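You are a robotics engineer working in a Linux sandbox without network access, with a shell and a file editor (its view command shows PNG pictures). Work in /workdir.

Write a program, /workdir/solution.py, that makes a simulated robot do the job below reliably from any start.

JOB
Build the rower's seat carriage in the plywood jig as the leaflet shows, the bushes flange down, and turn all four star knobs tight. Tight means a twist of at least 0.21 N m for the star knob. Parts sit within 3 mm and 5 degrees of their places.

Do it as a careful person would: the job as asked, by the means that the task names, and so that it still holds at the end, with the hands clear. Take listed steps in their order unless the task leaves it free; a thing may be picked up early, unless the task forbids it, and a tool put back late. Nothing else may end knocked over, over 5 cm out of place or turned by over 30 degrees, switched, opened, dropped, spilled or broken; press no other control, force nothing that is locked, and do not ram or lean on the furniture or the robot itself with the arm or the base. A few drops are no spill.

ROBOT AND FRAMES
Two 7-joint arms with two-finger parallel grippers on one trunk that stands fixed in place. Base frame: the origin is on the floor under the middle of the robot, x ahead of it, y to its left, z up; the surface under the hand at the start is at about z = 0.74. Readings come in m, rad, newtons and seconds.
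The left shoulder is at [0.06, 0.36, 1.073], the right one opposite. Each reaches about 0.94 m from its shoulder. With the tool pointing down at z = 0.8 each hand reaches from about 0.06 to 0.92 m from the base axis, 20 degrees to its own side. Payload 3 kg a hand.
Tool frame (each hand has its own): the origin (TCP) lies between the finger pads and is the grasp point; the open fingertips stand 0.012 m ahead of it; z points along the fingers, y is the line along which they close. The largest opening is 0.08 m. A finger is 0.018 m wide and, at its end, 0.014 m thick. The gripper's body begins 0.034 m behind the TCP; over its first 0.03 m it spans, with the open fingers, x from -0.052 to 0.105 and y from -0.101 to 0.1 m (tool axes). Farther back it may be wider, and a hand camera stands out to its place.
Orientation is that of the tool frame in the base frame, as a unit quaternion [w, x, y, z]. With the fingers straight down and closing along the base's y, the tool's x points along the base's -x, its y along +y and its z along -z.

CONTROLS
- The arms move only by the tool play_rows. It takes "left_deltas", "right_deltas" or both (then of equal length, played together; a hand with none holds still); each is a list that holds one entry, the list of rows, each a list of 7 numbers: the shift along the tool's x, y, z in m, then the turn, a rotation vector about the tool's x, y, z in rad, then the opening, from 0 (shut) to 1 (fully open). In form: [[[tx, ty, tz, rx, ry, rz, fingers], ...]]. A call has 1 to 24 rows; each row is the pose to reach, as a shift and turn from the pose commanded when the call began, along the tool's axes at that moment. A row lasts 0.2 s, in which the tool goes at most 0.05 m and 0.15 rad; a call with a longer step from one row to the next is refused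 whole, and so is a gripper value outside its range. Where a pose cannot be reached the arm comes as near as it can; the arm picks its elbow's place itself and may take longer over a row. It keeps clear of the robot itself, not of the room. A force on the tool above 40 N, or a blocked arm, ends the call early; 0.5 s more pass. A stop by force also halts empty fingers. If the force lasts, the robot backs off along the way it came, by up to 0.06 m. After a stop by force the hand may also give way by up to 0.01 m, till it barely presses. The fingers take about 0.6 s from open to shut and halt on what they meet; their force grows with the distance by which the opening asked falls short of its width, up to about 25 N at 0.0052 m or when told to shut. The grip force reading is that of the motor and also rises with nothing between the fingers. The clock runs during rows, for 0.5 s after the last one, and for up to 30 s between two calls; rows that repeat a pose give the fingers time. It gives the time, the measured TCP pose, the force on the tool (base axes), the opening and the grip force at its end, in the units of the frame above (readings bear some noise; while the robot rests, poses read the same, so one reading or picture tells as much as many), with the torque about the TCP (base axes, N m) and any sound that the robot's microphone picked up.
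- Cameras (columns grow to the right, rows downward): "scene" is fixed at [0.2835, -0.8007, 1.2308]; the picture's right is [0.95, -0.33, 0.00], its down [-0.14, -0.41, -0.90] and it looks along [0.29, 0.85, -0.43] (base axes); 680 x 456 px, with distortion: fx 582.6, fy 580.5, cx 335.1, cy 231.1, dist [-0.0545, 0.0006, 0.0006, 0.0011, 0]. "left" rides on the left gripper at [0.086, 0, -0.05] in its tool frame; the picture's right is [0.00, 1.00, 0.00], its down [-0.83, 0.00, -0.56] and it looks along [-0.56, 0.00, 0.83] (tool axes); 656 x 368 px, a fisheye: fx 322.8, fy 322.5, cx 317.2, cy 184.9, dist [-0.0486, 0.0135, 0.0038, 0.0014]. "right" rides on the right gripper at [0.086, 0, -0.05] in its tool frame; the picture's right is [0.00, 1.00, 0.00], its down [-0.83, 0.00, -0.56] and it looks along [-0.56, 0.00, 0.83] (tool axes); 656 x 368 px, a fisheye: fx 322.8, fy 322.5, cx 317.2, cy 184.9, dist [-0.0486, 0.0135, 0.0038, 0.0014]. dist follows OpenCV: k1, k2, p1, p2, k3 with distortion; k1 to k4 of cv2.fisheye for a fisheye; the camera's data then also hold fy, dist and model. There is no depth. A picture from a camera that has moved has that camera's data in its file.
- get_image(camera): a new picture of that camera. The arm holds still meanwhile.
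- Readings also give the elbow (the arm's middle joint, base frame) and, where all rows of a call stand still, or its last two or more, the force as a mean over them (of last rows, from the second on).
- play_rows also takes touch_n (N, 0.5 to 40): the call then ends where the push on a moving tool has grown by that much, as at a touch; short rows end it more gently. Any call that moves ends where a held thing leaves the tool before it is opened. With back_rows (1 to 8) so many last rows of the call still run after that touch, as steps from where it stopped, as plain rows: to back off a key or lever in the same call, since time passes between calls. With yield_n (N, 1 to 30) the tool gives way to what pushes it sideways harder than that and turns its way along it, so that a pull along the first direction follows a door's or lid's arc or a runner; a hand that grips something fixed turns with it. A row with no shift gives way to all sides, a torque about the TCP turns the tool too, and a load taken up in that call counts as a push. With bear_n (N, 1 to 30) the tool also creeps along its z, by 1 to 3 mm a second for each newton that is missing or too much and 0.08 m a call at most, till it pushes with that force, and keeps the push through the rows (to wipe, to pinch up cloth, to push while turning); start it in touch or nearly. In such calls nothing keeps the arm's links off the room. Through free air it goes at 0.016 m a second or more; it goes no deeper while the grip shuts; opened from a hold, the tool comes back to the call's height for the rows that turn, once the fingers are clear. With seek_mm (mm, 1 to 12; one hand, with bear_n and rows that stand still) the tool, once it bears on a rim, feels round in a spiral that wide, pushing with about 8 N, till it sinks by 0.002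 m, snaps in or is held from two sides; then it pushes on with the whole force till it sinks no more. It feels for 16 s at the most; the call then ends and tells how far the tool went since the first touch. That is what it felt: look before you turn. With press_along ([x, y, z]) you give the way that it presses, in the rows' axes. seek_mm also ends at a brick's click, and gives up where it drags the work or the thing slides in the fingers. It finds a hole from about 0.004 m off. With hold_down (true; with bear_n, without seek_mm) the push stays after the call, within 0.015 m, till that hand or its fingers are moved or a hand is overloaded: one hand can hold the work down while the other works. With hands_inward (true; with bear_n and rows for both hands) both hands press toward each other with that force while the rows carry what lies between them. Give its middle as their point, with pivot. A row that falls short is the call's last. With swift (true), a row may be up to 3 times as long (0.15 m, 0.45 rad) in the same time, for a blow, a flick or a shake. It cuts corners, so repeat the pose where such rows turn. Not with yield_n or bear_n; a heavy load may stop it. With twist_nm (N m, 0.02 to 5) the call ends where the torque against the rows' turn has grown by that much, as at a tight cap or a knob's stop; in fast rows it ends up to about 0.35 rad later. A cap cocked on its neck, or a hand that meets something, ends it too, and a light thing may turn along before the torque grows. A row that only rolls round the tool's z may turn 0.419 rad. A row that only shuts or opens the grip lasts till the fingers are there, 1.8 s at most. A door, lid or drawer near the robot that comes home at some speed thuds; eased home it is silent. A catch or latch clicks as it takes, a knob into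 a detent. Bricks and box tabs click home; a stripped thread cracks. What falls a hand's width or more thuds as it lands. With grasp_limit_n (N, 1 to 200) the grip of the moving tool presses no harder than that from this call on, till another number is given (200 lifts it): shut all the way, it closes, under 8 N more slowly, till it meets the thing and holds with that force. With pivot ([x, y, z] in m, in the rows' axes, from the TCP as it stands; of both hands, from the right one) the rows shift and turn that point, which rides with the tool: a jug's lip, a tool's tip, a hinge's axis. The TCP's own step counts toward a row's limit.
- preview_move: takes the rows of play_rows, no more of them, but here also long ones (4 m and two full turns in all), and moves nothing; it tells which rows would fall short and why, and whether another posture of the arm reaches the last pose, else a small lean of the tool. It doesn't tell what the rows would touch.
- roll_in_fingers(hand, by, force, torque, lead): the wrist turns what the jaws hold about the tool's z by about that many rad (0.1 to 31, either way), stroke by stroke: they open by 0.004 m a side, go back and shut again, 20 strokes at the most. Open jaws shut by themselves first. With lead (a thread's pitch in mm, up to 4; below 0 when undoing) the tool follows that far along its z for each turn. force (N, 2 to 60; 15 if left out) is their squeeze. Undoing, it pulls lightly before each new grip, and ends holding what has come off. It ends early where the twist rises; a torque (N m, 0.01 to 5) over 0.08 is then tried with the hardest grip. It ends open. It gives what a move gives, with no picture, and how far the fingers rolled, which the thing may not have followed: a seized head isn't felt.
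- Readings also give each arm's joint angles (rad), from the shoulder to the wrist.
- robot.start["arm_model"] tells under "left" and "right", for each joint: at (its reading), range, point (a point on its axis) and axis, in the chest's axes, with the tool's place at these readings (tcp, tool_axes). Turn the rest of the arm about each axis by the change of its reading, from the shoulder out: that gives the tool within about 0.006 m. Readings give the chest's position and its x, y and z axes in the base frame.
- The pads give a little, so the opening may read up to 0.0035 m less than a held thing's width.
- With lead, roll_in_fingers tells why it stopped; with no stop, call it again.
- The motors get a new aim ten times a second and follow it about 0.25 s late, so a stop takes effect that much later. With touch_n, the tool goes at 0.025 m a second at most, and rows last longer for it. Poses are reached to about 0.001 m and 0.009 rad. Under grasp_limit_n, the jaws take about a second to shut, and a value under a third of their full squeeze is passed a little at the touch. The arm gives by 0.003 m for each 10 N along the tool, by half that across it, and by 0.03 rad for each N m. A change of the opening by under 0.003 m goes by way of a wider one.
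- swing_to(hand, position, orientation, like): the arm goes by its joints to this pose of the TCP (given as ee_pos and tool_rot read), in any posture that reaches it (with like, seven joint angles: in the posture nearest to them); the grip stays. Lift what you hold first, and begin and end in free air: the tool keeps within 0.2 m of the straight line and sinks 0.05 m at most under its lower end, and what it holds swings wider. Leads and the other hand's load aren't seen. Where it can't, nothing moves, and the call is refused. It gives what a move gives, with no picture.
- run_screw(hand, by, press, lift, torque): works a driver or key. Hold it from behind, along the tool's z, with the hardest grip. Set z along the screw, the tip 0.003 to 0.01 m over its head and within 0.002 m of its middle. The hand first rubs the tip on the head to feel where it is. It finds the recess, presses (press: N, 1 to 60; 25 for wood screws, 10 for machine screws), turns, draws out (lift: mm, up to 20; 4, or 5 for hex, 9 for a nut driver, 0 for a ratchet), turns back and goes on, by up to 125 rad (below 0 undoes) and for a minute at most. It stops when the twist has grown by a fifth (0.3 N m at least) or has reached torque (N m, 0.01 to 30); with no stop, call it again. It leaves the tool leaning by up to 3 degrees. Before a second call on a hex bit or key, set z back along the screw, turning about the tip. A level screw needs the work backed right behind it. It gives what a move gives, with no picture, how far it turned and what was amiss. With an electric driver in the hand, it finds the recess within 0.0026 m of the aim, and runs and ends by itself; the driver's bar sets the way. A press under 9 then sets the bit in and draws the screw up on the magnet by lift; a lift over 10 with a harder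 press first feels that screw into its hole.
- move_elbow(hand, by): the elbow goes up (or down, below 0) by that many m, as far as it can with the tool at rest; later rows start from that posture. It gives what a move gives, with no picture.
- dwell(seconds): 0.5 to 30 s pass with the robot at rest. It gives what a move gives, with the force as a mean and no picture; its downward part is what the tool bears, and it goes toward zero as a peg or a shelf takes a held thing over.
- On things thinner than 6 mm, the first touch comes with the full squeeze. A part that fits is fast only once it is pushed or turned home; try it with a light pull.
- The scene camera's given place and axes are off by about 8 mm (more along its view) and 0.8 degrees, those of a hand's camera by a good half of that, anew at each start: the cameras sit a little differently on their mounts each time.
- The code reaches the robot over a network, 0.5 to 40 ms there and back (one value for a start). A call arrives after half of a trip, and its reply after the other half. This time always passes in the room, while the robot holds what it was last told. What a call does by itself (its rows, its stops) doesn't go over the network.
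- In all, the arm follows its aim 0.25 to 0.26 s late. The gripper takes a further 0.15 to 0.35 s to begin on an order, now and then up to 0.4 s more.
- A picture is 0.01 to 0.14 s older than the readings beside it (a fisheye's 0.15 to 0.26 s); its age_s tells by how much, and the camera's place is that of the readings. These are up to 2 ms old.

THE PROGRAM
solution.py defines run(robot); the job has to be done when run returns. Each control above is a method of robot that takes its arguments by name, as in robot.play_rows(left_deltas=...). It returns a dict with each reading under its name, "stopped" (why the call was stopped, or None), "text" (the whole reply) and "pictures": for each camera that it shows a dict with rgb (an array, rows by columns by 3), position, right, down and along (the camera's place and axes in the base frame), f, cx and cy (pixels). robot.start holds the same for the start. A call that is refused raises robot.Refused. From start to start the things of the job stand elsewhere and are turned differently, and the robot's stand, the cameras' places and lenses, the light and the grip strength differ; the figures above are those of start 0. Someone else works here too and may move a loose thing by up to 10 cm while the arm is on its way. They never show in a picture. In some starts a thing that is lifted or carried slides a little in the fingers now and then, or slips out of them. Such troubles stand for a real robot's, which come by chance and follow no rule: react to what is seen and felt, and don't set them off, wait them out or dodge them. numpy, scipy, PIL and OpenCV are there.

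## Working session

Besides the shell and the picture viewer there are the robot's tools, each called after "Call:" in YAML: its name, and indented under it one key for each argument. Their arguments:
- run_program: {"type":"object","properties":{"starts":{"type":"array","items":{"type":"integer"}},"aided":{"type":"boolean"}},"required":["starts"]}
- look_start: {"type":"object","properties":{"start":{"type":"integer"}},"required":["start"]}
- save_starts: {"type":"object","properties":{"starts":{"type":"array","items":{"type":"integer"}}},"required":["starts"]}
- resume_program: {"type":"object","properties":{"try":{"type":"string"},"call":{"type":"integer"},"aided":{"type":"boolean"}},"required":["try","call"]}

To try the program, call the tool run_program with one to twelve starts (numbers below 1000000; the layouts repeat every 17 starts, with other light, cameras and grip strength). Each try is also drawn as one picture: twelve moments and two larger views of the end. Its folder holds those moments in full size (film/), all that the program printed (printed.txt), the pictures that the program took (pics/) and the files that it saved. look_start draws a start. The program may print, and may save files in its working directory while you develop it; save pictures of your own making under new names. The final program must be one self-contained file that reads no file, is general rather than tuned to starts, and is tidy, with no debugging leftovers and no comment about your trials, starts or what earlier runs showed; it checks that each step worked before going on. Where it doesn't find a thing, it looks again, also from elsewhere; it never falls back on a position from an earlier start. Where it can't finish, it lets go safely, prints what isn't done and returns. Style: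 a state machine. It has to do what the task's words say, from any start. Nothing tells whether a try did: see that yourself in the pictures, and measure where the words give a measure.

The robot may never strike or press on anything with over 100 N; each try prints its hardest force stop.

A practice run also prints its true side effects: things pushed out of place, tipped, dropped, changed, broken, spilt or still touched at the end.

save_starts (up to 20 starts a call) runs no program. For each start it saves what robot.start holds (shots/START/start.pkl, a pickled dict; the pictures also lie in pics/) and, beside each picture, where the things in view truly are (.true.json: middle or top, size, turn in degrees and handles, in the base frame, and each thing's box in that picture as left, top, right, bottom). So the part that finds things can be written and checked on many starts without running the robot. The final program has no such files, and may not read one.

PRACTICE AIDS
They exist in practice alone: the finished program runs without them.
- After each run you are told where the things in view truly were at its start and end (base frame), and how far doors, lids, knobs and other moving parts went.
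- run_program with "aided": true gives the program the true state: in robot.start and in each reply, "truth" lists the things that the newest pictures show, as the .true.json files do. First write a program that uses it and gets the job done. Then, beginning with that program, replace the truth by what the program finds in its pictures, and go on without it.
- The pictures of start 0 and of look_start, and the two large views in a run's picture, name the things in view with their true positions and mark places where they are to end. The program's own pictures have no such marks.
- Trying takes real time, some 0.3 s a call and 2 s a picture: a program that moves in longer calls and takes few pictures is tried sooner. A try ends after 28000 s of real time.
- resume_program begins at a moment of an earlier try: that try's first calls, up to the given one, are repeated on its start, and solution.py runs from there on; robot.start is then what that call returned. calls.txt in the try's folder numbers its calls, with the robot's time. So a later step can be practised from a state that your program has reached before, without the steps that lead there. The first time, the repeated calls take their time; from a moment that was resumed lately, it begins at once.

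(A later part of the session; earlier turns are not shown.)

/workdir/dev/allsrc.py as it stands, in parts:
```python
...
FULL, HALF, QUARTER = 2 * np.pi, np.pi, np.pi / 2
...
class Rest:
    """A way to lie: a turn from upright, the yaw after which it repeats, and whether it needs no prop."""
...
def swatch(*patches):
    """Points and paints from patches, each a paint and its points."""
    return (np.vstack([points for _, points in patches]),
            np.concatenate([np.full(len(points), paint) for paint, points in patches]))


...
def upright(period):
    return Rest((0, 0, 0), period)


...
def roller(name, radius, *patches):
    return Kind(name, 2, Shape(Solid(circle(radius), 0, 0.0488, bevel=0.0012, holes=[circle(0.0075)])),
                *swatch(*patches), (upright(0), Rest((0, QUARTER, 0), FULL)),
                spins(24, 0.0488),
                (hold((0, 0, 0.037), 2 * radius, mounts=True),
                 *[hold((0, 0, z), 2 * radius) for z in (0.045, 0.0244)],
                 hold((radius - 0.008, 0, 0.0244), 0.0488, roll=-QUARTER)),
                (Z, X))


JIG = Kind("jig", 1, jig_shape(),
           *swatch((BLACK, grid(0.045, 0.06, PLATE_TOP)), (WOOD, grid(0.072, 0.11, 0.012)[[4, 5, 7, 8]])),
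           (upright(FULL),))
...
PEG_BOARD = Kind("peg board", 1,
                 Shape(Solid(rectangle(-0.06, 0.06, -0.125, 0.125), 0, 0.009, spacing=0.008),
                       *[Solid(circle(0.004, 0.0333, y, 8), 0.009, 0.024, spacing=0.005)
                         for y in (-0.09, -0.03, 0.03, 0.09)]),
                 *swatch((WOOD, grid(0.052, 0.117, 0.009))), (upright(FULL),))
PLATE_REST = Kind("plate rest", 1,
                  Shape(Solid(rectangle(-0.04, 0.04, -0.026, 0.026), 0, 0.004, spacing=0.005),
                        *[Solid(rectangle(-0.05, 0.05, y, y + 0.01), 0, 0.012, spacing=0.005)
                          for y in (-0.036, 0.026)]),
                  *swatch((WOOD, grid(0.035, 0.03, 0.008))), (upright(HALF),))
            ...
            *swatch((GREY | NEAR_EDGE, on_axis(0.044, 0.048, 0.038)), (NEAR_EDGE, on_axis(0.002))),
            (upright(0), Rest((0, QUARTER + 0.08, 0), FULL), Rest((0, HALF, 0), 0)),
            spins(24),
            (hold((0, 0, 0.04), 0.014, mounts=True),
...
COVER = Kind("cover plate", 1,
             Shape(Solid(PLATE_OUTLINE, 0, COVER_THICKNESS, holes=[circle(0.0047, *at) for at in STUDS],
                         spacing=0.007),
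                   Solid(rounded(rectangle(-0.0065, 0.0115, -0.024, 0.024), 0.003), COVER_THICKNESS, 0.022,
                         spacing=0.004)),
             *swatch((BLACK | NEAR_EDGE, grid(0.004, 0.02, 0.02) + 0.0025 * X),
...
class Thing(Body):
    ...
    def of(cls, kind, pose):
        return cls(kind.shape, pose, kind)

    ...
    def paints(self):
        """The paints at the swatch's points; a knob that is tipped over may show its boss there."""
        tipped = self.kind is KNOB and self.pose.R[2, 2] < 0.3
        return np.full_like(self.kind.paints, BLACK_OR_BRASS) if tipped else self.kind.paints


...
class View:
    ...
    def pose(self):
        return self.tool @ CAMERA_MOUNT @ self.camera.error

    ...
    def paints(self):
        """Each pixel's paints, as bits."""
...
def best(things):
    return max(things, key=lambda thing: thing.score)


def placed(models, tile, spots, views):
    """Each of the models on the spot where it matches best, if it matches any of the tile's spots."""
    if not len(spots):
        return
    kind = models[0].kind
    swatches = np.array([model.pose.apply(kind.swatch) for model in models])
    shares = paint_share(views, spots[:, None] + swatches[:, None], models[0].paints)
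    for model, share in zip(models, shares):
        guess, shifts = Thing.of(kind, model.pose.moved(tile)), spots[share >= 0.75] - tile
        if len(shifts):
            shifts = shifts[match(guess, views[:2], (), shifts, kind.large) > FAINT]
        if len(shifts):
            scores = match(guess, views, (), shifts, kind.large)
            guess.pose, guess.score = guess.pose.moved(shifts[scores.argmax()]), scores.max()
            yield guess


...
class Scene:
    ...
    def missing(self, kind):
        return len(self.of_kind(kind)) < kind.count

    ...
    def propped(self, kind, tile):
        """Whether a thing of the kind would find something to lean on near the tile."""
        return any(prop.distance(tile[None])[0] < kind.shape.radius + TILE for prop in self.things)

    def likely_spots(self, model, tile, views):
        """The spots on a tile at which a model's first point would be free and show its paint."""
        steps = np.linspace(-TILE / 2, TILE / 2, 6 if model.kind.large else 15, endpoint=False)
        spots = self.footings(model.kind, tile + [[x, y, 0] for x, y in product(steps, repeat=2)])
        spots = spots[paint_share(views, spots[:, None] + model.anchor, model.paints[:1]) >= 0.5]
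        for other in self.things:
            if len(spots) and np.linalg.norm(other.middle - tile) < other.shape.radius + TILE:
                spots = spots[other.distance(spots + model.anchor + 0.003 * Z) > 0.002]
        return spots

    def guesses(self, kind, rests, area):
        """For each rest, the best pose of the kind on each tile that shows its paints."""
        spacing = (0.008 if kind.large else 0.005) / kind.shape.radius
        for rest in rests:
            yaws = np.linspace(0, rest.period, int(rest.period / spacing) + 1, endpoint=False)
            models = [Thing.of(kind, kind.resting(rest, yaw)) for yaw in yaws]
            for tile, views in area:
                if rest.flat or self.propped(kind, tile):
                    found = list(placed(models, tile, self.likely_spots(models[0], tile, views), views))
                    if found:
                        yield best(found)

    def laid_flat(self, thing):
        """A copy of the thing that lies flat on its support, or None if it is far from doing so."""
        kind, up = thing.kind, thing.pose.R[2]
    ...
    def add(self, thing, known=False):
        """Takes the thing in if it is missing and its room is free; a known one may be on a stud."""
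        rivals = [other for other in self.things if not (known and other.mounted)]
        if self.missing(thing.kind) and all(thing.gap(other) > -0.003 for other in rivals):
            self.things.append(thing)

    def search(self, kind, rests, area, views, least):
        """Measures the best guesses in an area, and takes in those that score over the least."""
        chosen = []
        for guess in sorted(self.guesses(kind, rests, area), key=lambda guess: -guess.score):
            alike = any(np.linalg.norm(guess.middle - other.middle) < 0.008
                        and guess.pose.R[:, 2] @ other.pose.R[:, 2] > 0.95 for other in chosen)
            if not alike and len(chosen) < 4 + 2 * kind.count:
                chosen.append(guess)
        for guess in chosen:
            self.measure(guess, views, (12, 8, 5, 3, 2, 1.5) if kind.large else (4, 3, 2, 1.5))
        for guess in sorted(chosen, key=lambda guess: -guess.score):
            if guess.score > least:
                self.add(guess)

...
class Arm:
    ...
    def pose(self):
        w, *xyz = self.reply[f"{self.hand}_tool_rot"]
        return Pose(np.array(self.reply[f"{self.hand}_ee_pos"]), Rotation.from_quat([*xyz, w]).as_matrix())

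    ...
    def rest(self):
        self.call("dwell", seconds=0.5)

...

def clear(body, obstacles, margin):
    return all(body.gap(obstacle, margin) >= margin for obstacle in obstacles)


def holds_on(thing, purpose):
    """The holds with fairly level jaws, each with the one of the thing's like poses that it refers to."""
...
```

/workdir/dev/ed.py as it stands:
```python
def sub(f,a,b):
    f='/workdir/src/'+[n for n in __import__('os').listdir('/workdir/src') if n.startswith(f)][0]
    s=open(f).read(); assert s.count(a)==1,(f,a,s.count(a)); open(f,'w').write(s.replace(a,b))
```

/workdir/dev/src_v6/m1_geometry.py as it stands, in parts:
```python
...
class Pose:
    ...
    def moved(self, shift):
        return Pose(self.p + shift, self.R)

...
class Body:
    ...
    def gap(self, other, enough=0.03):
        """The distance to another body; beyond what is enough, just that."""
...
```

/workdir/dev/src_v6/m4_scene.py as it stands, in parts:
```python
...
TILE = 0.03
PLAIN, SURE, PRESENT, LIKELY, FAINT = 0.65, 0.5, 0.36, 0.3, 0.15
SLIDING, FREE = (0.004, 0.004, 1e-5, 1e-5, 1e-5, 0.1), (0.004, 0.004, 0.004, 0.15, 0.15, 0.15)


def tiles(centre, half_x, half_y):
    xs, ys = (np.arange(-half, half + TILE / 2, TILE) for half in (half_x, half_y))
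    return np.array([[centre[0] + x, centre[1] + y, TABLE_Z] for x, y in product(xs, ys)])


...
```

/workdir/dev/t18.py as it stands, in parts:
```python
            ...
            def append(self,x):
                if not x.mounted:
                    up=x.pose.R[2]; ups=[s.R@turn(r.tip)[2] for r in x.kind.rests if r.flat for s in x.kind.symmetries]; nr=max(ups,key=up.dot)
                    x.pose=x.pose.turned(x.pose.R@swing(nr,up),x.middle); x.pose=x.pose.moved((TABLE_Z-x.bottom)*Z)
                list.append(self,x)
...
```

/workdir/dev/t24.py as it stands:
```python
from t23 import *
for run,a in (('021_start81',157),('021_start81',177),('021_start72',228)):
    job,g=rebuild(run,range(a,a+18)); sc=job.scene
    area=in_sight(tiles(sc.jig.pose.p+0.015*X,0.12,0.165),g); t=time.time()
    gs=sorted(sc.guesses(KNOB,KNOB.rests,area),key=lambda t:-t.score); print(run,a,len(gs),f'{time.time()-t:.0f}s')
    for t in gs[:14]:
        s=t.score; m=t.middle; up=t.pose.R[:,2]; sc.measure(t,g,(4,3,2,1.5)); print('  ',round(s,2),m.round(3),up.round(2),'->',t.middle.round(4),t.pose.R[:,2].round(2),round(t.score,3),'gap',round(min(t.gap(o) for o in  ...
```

```bash
cd /workdir/dev; python3 - <<'EOF'
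from ed import sub
sub('m4','''def placed(models, tile, spots, views):
    """Each of the models on the spot where it matches best, if it matches any of the tile's spots."""
    if not len(spots):
        return
    kind = models[0].kind
''','''def placed(models, spots, views):
    """Each of the models on the spot where it matches best, if at all. The spots lie close together."""
    kind, centre = models[0].kind, spots.mean(0)
''')
sub('m4','''Thing.of(kind, model.pose.moved(tile)), spots[share >= 0.75] - tile''','''Thing.of(kind, model.pose.moved(centre)), spots[share >= 0.75] - centre''')
sub('m4','''        """The spots on a tile at which a model's first point would be free and show its paint."""''','''        """The spots on a tile at which a model's first point is free and shows its paint, level by level."""''')
sub('m4','''+ 0.003 * Z) > 0.002]
        return spots
''','''+ 0.003 * Z) > 0.002]
        levels = spots[:, 2].round(2)
        return [spots[levels == level] for level in np.unique(levels)]
''')
sub('m4','''            for tile, views in area:
                if rest.flat or self.propped(kind, tile):
                    found = list(placed(models, tile, self.likely_spots(models[0], tile, views), views))
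                    if found:
                        yield best(found)
''','''            for tile, views in area:
                if not rest.flat and not self.propped(kind, tile):
                    continue
                for spots in self.likely_spots(models[0], tile, views):
                    found = list(placed(models, spots, views))
                    if found:
                        yield best(found)
''')
sub('m4','''        """For each rest, the best pose of the kind on each tile that shows its paints."""''','''        """For each rest, the best pose of the kind on each level of each tile that shows its paints."""''')
sub('m4','''            if not alike and len(chosen) < 4 + 2 * kind.count:
                chosen.append(guess)
''','''            if not alike and (kind.large or clear(guess, self.things, -0.0045)):
                chosen.append(guess)
            if len(chosen) == 4 + 2 * kind.count:
                break
''')
sub('m4','''        if self.missing(thing.kind) and all(thing.gap(other) > -0.003 for other in rivals):''','''        if self.missing(thing.kind) and clear(thing, rivals, -0.003):''')
sub('m6','''def clear(body, obstacles, margin):
    return all(body.gap(obstacle, margin) >= margin for obstacle in obstacles)


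''','')
open('../src/m1_geometry.py','a').write('''

def clear(body, obstacles, margin):
    return all(body.gap(obstacle, margin) >= margin for obstacle in obstacles)
''')
sub('m2','''                *swatch(*patches), (upright(0), Rest((0, QUARTER, 0), FULL)),
''','''                *swatch(*patches),
                (upright(0), Rest((0, QUARTER, 0), FULL), Rest((0, 1.1, 0), FULL, flat=False)),
''')
sub('m2','''            (upright(0), Rest((0, QUARTER + 0.08, 0), FULL), Rest((0, HALF, 0), 0)),
''','''            (upright(0), Rest((0, QUARTER + 0.08, 0), FULL), Rest((0, HALF, 0), 0),
             Rest((0, 1.15, 0), FULL, flat=False), Rest((0, 2.05, 0), FULL, flat=False)),
''')
EOF
sed -i 's/gs\[:14\]/[t for t in gs if clear(t,sc.things,-0.0045)][:5]/' t24.py; python3 t24.py > /tmp/a.txt & python3 t14.py 021:79:57 021:79:75 | cut -c1-400; wait; cat /tmp/a.txt
```

```text
021_start79 57 135s [('bush', [0.78, 0.202, 0.76], [-0.89, 0.01, 0.45], 0.36, [-0.9, -1.1, -0.6]), ('star knob', [0.773, 0.179, 0.753], [-0.16, 0.46, 0.87], 0.5, [-0.6, -1.6, -0.6])] missing []
     5s star knob [0.7734 0.1794 0.7534] left mount False m0.005 w0.031 back 0.0004 tilt9
021_start79 75 119s [('bush', [0.781, 0.202, 0.76], [-0.89, 0.02, 0.45], 0.4, [-0.5, -0.7, -0.6])] missing []
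     2s bush [0.7805 0.2023 0.7604] left mount False m0.002 w0.014 back 0.0070 tilt14
021_start81 157 101 7s
   0.56 [0.64  0.135 0.832] [ 0. -1.  0.] -> [0.6403 0.1353 0.8322] [ 0.1 -1.  -0. ] 0.662 gap 0.0
   0.43 [0.64  0.135 0.832] [-0.27 -0.49  0.83] -> [0.6404 0.1347 0.8321] [-0.28 -0.49  0.83] 0.36 gap -0.0
   0.36 [0.641 0.127 0.832] [-0.13  0.99  0.  ] -> [0.6412 0.1256 0.8322] [-0.11  0.99  0.  ] 0.444 gap 0.0
   0.35 [0.64  0.131 0.829] [0. 0. 1.] -> [0.6407 0.1316 0.8289] [0. 0. 1.] 0.329 gap -0.0
   0.34 [0.639 0.133 0.832] [-0.14 -0.55  0.83] -> [0.64   0.1342 0.8326] [-0.13 -0.66  0.74] 0.347 gap 0.5
021_start81 177 59 5s
   0.21 [0.522 0.139 0.766] [-1.   -0.06  0.  ] -> [0.5217 0.1416 0.7662] [-0.99 -0.11  0.  ] 0.137 gap -3.8
   0.19 [ 0.609 -0.017  0.766] [0.13 0.99 0.  ] -> [ 0.6093 -0.0183  0.7662] [ 0.12  0.99 -0.  ] 0.149 gap -3.1
   0.17 [0.602 0.216 0.766] [ 0.25 -0.97  0.  ] -> [0.6041 0.2173 0.7607] [ 0.13 -0.99 -0.09] 0.239 gap -5.8
   0.16 [0.588 0.089 0.832] [ 1.   -0.06  0.  ] -> [0.5889 0.0897 0.8315] [1.   0.04 0.09] 0.145 gap -2.0
   0.14 [0.63  0.097 0.832] [-1.   -0.06  0.  ] -> [0.6283 0.0959 0.8322] [-1.    0.04  0.  ] 0.117 gap -0.9
021_start72 228 54 3s
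   0.65 [0.595 0.113 0.833] [0.77 0.64 0.  ] -> [0.5944 0.1129 0.8325] [0.78 0.63 0.  ] 0.638 gap -0.0
   0.37 [0.594 0.114 0.832] [0.21 0.52 0.83] -> [0.5949 0.1124 0.8315] [0.18 0.55 0.82] 0.289 gap -0.9
   0.31 [0.597 0.114 0.831] [0.52 0.72 0.45] -> [0.5971 0.1145 0.8314] [0.52 0.73 0.45] 0.26 gap -0.0
   0.28 [ 0.637 -0.032  0.829] [ 0. -0. -1.] -> [ 0.6395 -0.0324  0.8292] [ 0.  0. -1.] 0.235 gap -4.5
   0.27 [0.595 0.116 0.833] [ 0.25 -0.97  0.  ] -> [0.5958 0.1165 0.8325] [ 0.25 -0.97  0.  ] 0.3 gap -0.0
```

```bash
cd /workdir/dev; python3 - <<'EOF'
from ed import sub
sub('m4','''            if thing.kind in {JIG, PEG_BOARD, PLATE_REST, COVER} - {kind} \\
                    and np.linalg.norm(thing.middle - spots[0]) < 0.25:
                for solid in thing.shape.solids[:2 if thing.kind is JIG else 1]:
''','''            if thing.kind is not kind and np.linalg.norm(thing.middle - spots[0]) < 0.25:
                for solid in thing.shape.solids[:BEARING_SOLIDS.get(thing.kind, 0)]:
''')
sub('m4','''

def tiles(''','''BEARING_SOLIDS = {JIG: 2, COVER: 2, PEG_BOARD: 1, PLATE_REST: 1}  # a part may lie on the first so many


def tiles(''')
sub('m4','''FAINT = 0.65, 0.5, 0.36, 0.3, 0.15
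''','''FAINT = 0.65, 0.5, 0.36, 0.3, 0.15  # scores of a match
''')
sub('m4','''(0.004, 0.004, 0.004, 0.15, 0.15, 0.15)
''','''(0.004, 0.004, 0.004, 0.15, 0.15, 0.15)  # of a fit
''')
EOF
head -12 ../src/m4_scene.py; python3 t24.py | sed -n 7,10p; for s in 82 77 75; do echo == $s; grep "DROP\|approach\|grasp\|set down\|touched\|>>>\|inspect" ../runs/021_start$s/trace.txt | tail -22 | cut -c1-130; done
```

```text
# ---------------------------------------------------------------------------------------------
# What stands where

TILE = 0.03
PLAIN, SURE, PRESENT, LIKELY, FAINT = 0.65, 0.5, 0.36, 0.3, 0.15  # scores of a match
SLIDING, FREE = (0.004, 0.004, 1e-5, 1e-5, 1e-5, 0.1), (0.004, 0.004, 0.004, 0.15, 0.15, 0.15)  # of a fit
BEARING_SOLIDS = {JIG: 2, COVER: 2, PEG_BOARD: 1, PLATE_REST: 1}  # a part may lie on the first so many


def tiles(centre, half_x, half_y):
    xs, ys = (np.arange(-half, half + TILE / 2, TILE) for half in (half_x, half_y))
    return np.array([[centre[0] + x, centre[1] + y, TABLE_Z] for x, y in product(xs, ys)])
021_start81 177 75 8s
   0.51 [0.616 0.106 0.85 ] [-0.48 -0.88  0.  ] -> [0.6156 0.1045 0.8502] [-0.53 -0.85  0.  ] 0.565 gap 0.0
   0.34 [0.614 0.106 0.85 ] [-0.68 -0.73  0.  ] -> [0.6156 0.1045 0.8502] [-0.53 -0.85  0.  ] 0.565 gap 0.0
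   0.34 [0.617 0.106 0.849] [-0.61 -0.65  0.45] -> [0.6159 0.105  0.8491] [-0.56 -0.7   0.45] 0.238 gap -0.0
== 82
[1701 v196 c1028] approach star knob [0.702 0.365 0.751] 0.796 0.775 0.816
[1709 v196 c1041] grasp left (0.348 [-0.  0.  0.]) margin 0.012 False [ 0.436 -0.     0.098] 0.0281
[1714 v196 c1043] DROP star knob [ 0.648 -0.06   0.89 ]
[1714 v196 c1044] >>> In carry: the star knob left the fingers.
[1805 v216 c1108] approach star knob [ 0.752 -0.184  0.751] 0.754 0.768 0.739
[1809 v216 c1116] grasp right (0.262 [-0.068  0.253  0.   ]) margin 0.005 False [-0.019 -0.     0.285] 0.028
[1812 v217 c1119] set down star knob [0.421 0.001 0.756] (0.495 [-0.124  0.23   0.   ])
[1817 v217 c1121] touched [-1.606 -0.551  1.188]
[1842 v220 c1132] approach star knob [ 0.418 -0.001  0.751] 0.861 0.793 0.929
[1847 v220 c1142] grasp right (1.01 [-0.665  0.417  0.   ]) margin 0.012 False [-0.09  -0.    -0.302] 0.0307
[1853 v221 c1145] set down star knob [0.417 0.077 0.762] (0.785 [ 0.393 -0.393  0.   ])
[1858 v221 c1147] touched [-0.657 -0.257  0.059]
[1870 v224 c1160] approach star knob [0.418 0.077 0.754] 0.708 0.597 0.818
[1876 v224 c1173] grasp left (0.796 [-0.561  0.549  0.   ]) margin 0.012 False [-0.012  0.    -0.08 ] 0.0309
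[1879 v225 c1176] set down star knob [0.42  0.    0.762] (-0.393 [-0.205 -0.495  0.   ])
[1884 v225 c1178] touched [ 0.767 -0.71  -0.464]
[1892 v228 c1190] approach star knob [0.416 0.002 0.751] 0.808 0.812 0.804
[1899 v228 c1205] grasp left (0.11 [0. 0. 0.]) margin 0.012 False [-0.09 -0.   -0.3 ] 0.028
[1902 v228 c1208] DROP star knob [ 0.44  -0.018  0.861]
[1903 v228 c1209] >>> In carry: the star knob left the fingers.
[1961 v247 c1274] approach star knob [ 0.427 -0.01   0.751] 0.851 0.861 0.842
[1966 v247 c1284] grasp right (0.0721 [-0.  0.  0.]) margin 0.012 False [-0.409  0.    -0.001] 0.0281
== 77
[1622 v199 c1066] grasp left (-0.196 [-0.  0.  0.]) margin 0.012 False [-0.37  0.   -0.1 ] 0.0285
[1826 v201 c1091] inspect star knob [-0.504  0.153 -0.954] 0.876
[1832 v203 c1098] approach star knob [0.403 0.017 0.754] 0.698 0.65 0.745
[1839 v203 c1109] grasp left (-0.473 [0.06  0.117 0.   ]) margin 0.012 False [ 0.036  0.    -0.874] 0.0313
[1842 v204 c1112] set down star knob [0.424 0.076 0.756] (-0.785 [-0.24 -0.24  0.  ])
[1845 v204 c1114] touched [0.86  1.54  1.161]
[1855 v207 c1125] approach star knob [0.419 0.083 0.753] 0.796 0.765 0.827
[1861 v207 c1136] grasp left (-3.93 [0.037 0.037 0.   ]) margin 0.012 False [ 0.372 -0.    -0.181] 0.0312
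[1864 v208 c1139] set down star knob [0.421 0.001 0.758] (-1.96 [ 0.737 -0.305  0.   ])
[1870 v208 c1141] touched [-1.018  1.349 -1.306]
[1879 v211 c1152] approach star knob [0.418 0.001 0.751] 0.86 0.822 0.899
[1884 v211 c1163] grasp left (-0.413 [-0.  0.  0.]) margin 0.012 False [-0.439 -0.    -0.098] 0.0283
[1886 v211 c1165] DROP star knob [ 0.527 -0.037  0.863]
[1887 v211 c1166] >>> In carry: the star knob left the fingers.
[1946 v231 c1232] approach star knob [ 0.492 -0.026  0.751] 0.807 0.849 0.766
[1953 v231 c1247] grasp right (-0.0956 [-0.037 -0.391  0.   ]) margin 0.012 False [-0.326  0.    -0.081] 0.0312
[1956 v232 c1250] set down star knob [ 0.42  -0.     0.757] (0.785 [ 0.278 -0.278  0.   ])
[1960 v232 c1252] touched [0.391 0.091 0.699]
[1967 v235 c1264] approach star knob [ 0.42  -0.001  0.751] 0.844 0.828 0.86
[1973 v235 c1277] grasp right (0.258 [0. 0. 0.]) margin 0.012 False [-0.702 -0.     0.498] 0.0282
[1976 v235 c1279] DROP star knob [ 0.527 -0.038  0.863]
[1976 v235 c1280] >>> In carry: the star knob left the fingers.
== 75
[1223 v175 c914] approach star knob [ 0.419 -0.199  0.751] 0.852 0.818 0.885
[1230 v175 c927] grasp right (-0.135 [0. 0. 0.]) margin 0.012 False [ 0.46  -0.     0.402] 0.0284
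[1234 v175 c929] DROP star knob [ 0.524 -0.174  0.842]
[1235 v175 c930] >>> In carry: the star knob left the fingers.
[1302 v195 c995] approach star knob [ 0.576 -0.095  0.751] 0.864 0.859 0.869
[1309 v195 c1005] grasp right (0.0613 [-0.  0.  0.]) margin 0.012 False [-0.119 -0.     0.101] 0.0284
[1312 v195 c1007] DROP star knob [ 0.615 -0.102  0.861]
[1313 v195 c1008] >>> In carry: the star knob left the fingers.
[1379 v215 c1074] approach star knob [ 0.587 -0.093  0.751] 0.822 0.851 0.792
[1385 v215 c1085] grasp right (0.139 [-0.  0.  0.]) margin 0.002 False [-0.212 -0.    -0.302] 0.0285
[1661 v217 c1109] inspect star knob [ 0.077 -0.155  0.469] 0.764
[1665 v219 c1115] approach star knob [ 0.485 -0.186  0.751] 0.866 0.838 0.893
[1673 v219 c1128] grasp right (0.115 [-0.  0.  0.]) margin 0.012 False [-0.888 -0.     0.104] 0.0283
[1890 v221 c1151] inspect star knob [ 0.217 -0.286  0.162] 0.665
[1909 v223 c1158] approach star knob [0.943 0.35  0.751] 0.901 0.92 0.882
[1915 v223 c1170] grasp left (-3.22 [-0.053 -0.652  0.   ]) margin 0.005 False [ 0.041 -0.     0.216] 0.0303
[1919 v224 c1173] set down star knob [ 0.504 -0.001  0.763] (-0.262 [0.169 0.632 0.   ])
[1926 v224 c1177] touched [ 1.226 -0.655  0.   ]
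[1938 v227 c1189] approach star knob [ 0.501 -0.001  0.751] 0.845 0.828 0.863
[1942 v227 c1199] grasp right (-0.519 [0. 0. 0.]) margin 0.012 False [ 0.221 -0.     0.101] 0.0282
[1946 v227 c1201] DROP star knob [0.676 0.019 0.864]
[1947 v227 c1202] >>> In carry: the star knob left the fingers.
```

```bash
cd /workdir; ls; ls src dev; wc -l src/*; cat dev/build.py
```

```text
dev
pics
runs
shots
show.py
solution.py
src
start0
dev:
a1.py
a10.pkl
a10.py
a11.py
a12.py
a13.py
a14.py
a2.py
a3.py
a4.py
a5.py
a6.py
a7.py
a8.py
a9.py
allsrc.py
ba0.py
ba1.py
ba2.py
base0.py
base1.py
build.py
cal0.pkl
cal1.pkl
cala.pkl
calb.pkl
calc.pkl
collect.py
drop.py
drop2.py
ed.py
m.png
mkresume.py
mont.py
moves.pkl
o1.txt
o2.txt
o3.txt
p.out
probe.py
probe2.py
quick.py
resume.py
scene_0.pkl
scene_1.pkl
scene_10.pkl
scene_11.pkl
scene_12.pkl
scene_13.pkl
scene_15.pkl
scene_16.pkl
scene_2.pkl
scene_3.pkl
scene_4.pkl
scene_5.pkl
scene_6.pkl
scene_7.pkl
scene_8.pkl
scene_9.pkl
solution_013.py
src_v1
src_v2
src_v3
src_v4
src_v5
src_v6
t1.py
t10.py
t11.py
t12.py
t13.py
t14.py
t15.py
t16.py
t17.py
t18.py
t19.py
t2.py
t20.py
t21.py
t22.py
t23.py
t24.py
t3.py
t4.py
t5.py
t6.py
t7.py
t8.py
t9.py
trace.py
util.py
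v0.py
v1.py
v2.py
v3.py
v4.py
x_prev.py

src:
m0_head.py
m1_geometry.py
m2_things.py
m3_vision.py
m4_scene.py
m5_arm.py
m6_plan.py
m7_job.py
   27 src/m0_head.py
  230 src/m1_geometry.py
  270 src/m2_things.py
  251 src/m3_vision.py
  267 src/m4_scene.py
  228 src/m5_arm.py
  304 src/m6_plan.py
  401 src/m7_job.py
 1978 total
import sys,glob
def build(files,out):
    open(out,'w').write('\n\n'.join(open(f).read() for f in files))
if __name__=='__main__':
    build(sys.argv[2:],sys.argv[1])
```

```bash
cd /workdir; cat src/m0_head.py src/m1*.py
```

```text
"""Builds the rower's seat carriage in its jig.

The hand cameras are calibrated on the jig, and every thing on the table is found by matching
the edges of its model in several pictures. A state machine then takes the parts in the
leaflet's order: it picks each one, sets it up again first if it lies badly, mounts it and
checks the result. Lengths are in metres and angles in radians, in the robot's base frame.
"""
from dataclasses import dataclass, field
from enum import Enum
from functools import cached_property, lru_cache
from itertools import chain, islice, product

import cv2
import numpy as np
from scipy.spatial.transform import Rotation

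TABLE_Z = 0.74
WIDEST = 0.08
HANDS = ("left", "right")
SIDE = {"left": 1, "right": -1}
X, Y, Z = np.eye(3)
FULL, HALF, QUARTER = 2 * np.pi, np.pi, np.pi / 2
DOWN = np.diag([-1.0, 1.0, -1.0])


class Trouble(Exception):
    """A step did not work; the state machine decides how to go on."""
# ---------------------------------------------------------------------------------------------
# Geometry

def turn(vector):
    """The rotation matrix of a rotation vector."""
    return cv2.Rodrigues(np.asarray(vector, float))[0]


def turn_vector(matrix):
    return Rotation.from_matrix(matrix).as_rotvec()


def unit(vectors):
    return vectors / (np.linalg.norm(vectors, axis=-1, keepdims=True) + 1e-12)


def wrap(angle, middle=0.0):
    return (angle - middle + np.pi) % (2 * np.pi) - np.pi + middle


def swing(a, b):
    """The shortest rotation vector that takes the direction a to b."""
    axis = np.cross(a, b) + 1e-8 * Y
    return unit(axis) * np.arctan2(np.linalg.norm(axis), np.dot(a, b))


def angle_between(a, b):
    return np.arccos(np.clip(np.dot(a, b), -1, 1))


@dataclass(frozen=True, eq=False)
class Pose:
    p: np.ndarray
    R: np.ndarray = field(default_factory=lambda: np.eye(3))

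    def __matmul__(self, other):
        return Pose(self.apply(other.p), self.R @ other.R)

    def inverse(self):
        return Pose(-self.R.T @ self.p, self.R.T)

    def apply(self, points):
        return points @ self.R.T + self.p

    def local(self, points):
        return (points - self.p) @ self.R

    def moved(self, shift):
        return Pose(self.p + shift, self.R)

    def turned(self, vector, about):
        rotation = turn(vector)
        return Pose(about + rotation @ (self.p - about), rotation @ self.R)

    def spun(self, angle):
        """The pose turned about its own z."""
        return Pose(self.p, self.R @ turn(angle * Z))

    def squared(self):
        """The pose with its axes rid of rounding errors."""
        return Pose(self.p, turn(turn_vector(self.R)))

    def backed(self, distance):
        """The pose drawn back along its own z."""
        return self.moved(-distance * self.R[:, 2])


def tool_down(yaw=0.0, pitch=0.0):
    """A tool orientation with the fingers down; a positive pitch raises the camera's side."""
    return turn(yaw * Z) @ turn(pitch * Y) @ DOWN


def circle(radius, x=0.0, y=0.0, corners=40):
    angles = np.arange(corners) * 2 * np.pi / corners
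    return np.column_stack([x + radius * np.cos(angles), y + radius * np.sin(angles)])


def rectangle(x0, x1, y0, y1):
    return np.array([[x0, y0], [x1, y0], [x1, y1], [x0, y1]])


def rounded(outline, radius):
    """A convex outline with its corners rounded."""
    points = []
    for before, corner, after in zip(np.roll(outline, 1, 0), outline, np.roll(outline, -1, 0)):
        a, b = unit(before - corner), unit(after - corner)
        half = angle_between(a, b) / 2
        centre = corner + unit(a + b) * radius / np.sin(half)
        angles = np.arctan2(a[0], -a[1]) + np.linspace(0, np.pi - 2 * half, 5)
        points += list(centre + radius * np.column_stack([np.cos(angles), np.sin(angles)]))
    return np.array(points)


def walk(outline, spacing):
    """Evenly spread points on an anticlockwise outline, with their outward normals."""
    sides = np.roll(outline, -1, 0) - outline
    lengths = np.linalg.norm(sides, axis=1)
    ends = np.cumsum(lengths)
    count = max(10, int(ends[-1] / spacing))
    way = (np.arange(count) + 0.5) * ends[-1] / count
    side = np.searchsorted(ends, way)
    along = unit(sides)[side]
    points = outline[side] + along * (way - ends[side] + lengths[side])[:, None]
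    return np.pad(points, ((0, 0), (0, 1))), np.cross(np.pad(along, ((0, 0), (0, 1))), Z)


class Solid:
    """A prism along z over an outline, with bevelled rims and through holes if given.

    Its edges are rows of point, tangent, the normals of the two faces that meet there, and the
    weight that the edge has when both faces are in view. Distances and shadows use its hull.
    """

    def __init__(self, outline, z0, z1, bevel=0.0, holes=(), spacing=0.003):
        self.z0, self.z1 = z0, z1
        hull = cv2.convexHull(outline.astype(np.float32))[:, 0].astype(float)
        sides = unit(np.roll(hull, -1, 0) - hull)
        self.normals = sides[::1 + len(hull) // 21, ::-1] * [1, -1]
        self.offsets = (hull @ self.normals.T).max(0)
        self.corners = np.array([[*point, z] for point in outline[::1 + len(outline) // 21]
                                 for z in (z0, z1)])
        rows = []
        points, out = walk(outline, spacing)
        for z, up in ((z0, -Z), (z1, Z)):
            along = np.cross(Z, out)
            if bevel:
                slope = unit(out + up)
                rows.append((points + z * Z - bevel * out, along, up, slope, 0.5))
                rows.append((points + z * Z - bevel * up, along, slope, out, 0.0))
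            else:
                rows.append((points + z * Z, along, up, out, 0.5))
            for hole in holes:
                rim, across = walk(hole, min(spacing, 0.003))
                rows.append((rim + z * Z, np.cross(Z, across), up, up, 1.0))
        faces = np.cross(np.pad(unit(np.roll(outline, -1, 0) - outline), ((0, 0), (0, 1))), Z)
        before = np.roll(faces, 1, 0)
        sharp = 0.5 * ((faces * before).sum(1, keepdims=True) < 0.5)
        count = int((z1 - z0) / spacing)
        for z in z0 + (np.arange(count) + 0.5) * (z1 - z0) / max(count, 1):
            rows.append((np.pad(outline, ((0, 0), (0, 1))) + z * Z, Z, before, faces, sharp))
        self.edges = np.vstack([
            np.hstack([np.broadcast_to(part, (len(row[0]), 3 if i < 4 else 1))
                       for i, part in enumerate(row)]) for row in rows])

    def distance(self, points):
        side = (points[:, :2] @ self.normals.T - self.offsets).max(1)
        end = np.maximum(self.z0 - points[:, 2], points[:, 2] - self.z1)
        return (np.hypot(np.maximum(side, 0), np.maximum(end, 0))
                + np.minimum(np.maximum(side, end), 0))

    def hides(self, points, eye, shrink):
        """Which of the points the solid, made smaller all round, hides from the eye."""
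        rays = eye - points
        slope = np.hstack([rays[:, :2] @ self.normals.T, rays[:, 2:], -rays[:, 2:]]) + 1e-12
        room = np.hstack([self.offsets - points[:, :2] @ self.normals.T,
                          self.z1 - points[:, 2:], points[:, 2:] - self.z0]) - shrink
        way = room / slope
        enter = np.where(slope < 0, way, 0).max(1, initial=0)
        return enter < np.where(slope > 0, way, 1).min(1, initial=1)


class Shape:
    """A rigid body made of solids."""

    def __init__(self, *solids, marks=()):
        self.solids = solids
        self.corners = np.vstack([solid.corners for solid in solids])
        self.middle = (self.corners.min(0) + self.corners.max(0)) / 2
        self.radius = np.linalg.norm(self.corners - self.middle, axis=1).max()
        self.edges = np.vstack([solid.edges for solid in solids] + list(marks))
        cells = np.unique(np.round(self.edges[:, :3] / 0.005), axis=0, return_index=True)[1]
        cores = [solid.corners.mean(0) for solid in solids]
        self.points = np.vstack([self.corners, self.edges[cells, :3], cores])

    def distance(self, points):
        return np.min([solid.distance(points) for solid in self.solids], axis=0)

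    def hides(self, points, eye, shrink):
        return np.any([solid.hides(points, eye, shrink) for solid in self.solids], axis=0)

    def edges_seen(self, eye):
        """Points, tangents and weights of the edges that show from the eye."""
        rays = eye - self.edges[:, :3]
        one = np.einsum("ij,ij->i", rays, self.edges[:, 6:9]) > 0
        other = np.einsum("ij,ij->i", rays, self.edges[:, 9:12]) > 0
        weights = (one != other) + (one & other) * self.edges[:, 12]
        shown = np.flatnonzero(weights)
        if len(self.solids) > 1:
            shown = shown[~self.hides(self.edges[shown, :3], eye, 0.0006)]
        return self.edges[shown, :3], self.edges[shown, 3:6], weights[shown]


@dataclass(eq=False)
class Body:
    """A shape at a pose."""
    shape: Shape
    pose: Pose

    @property
    def middle(self):
        return self.pose.apply(self.shape.middle)

    @property
    def bottom(self):
        return (self.shape.corners @ self.pose.R[2]).min() + self.pose.p[2]

    def distance(self, points):
        return self.shape.distance(self.pose.local(points))

    def strays(self, pose):
        """How far the body's farthest corner would go if it took another pose."""
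        corners = self.shape.corners
        return np.linalg.norm(pose.apply(corners) - self.pose.apply(corners), axis=1).max()

    def gap(self, other, enough=0.03):
        """The distance to another body; beyond what is enough, just that."""
        gap = enough
        for a, b in ((self, other), (other, self)):
            if b.distance(a.middle[None])[0] > a.shape.radius + enough:
                return enough
        for a, b in ((self, other), (other, self)):
            points = a.pose.apply(a.shape.points)
            points = points[np.linalg.norm(points - b.middle, axis=1) < b.shape.radius + enough]
            if len(points):
                gap = min(gap, b.distance(points).min())
        return gap


def clear(body, obstacles, margin):
    return all(body.gap(obstacle, margin) >= margin for obstacle in obstacles)
```

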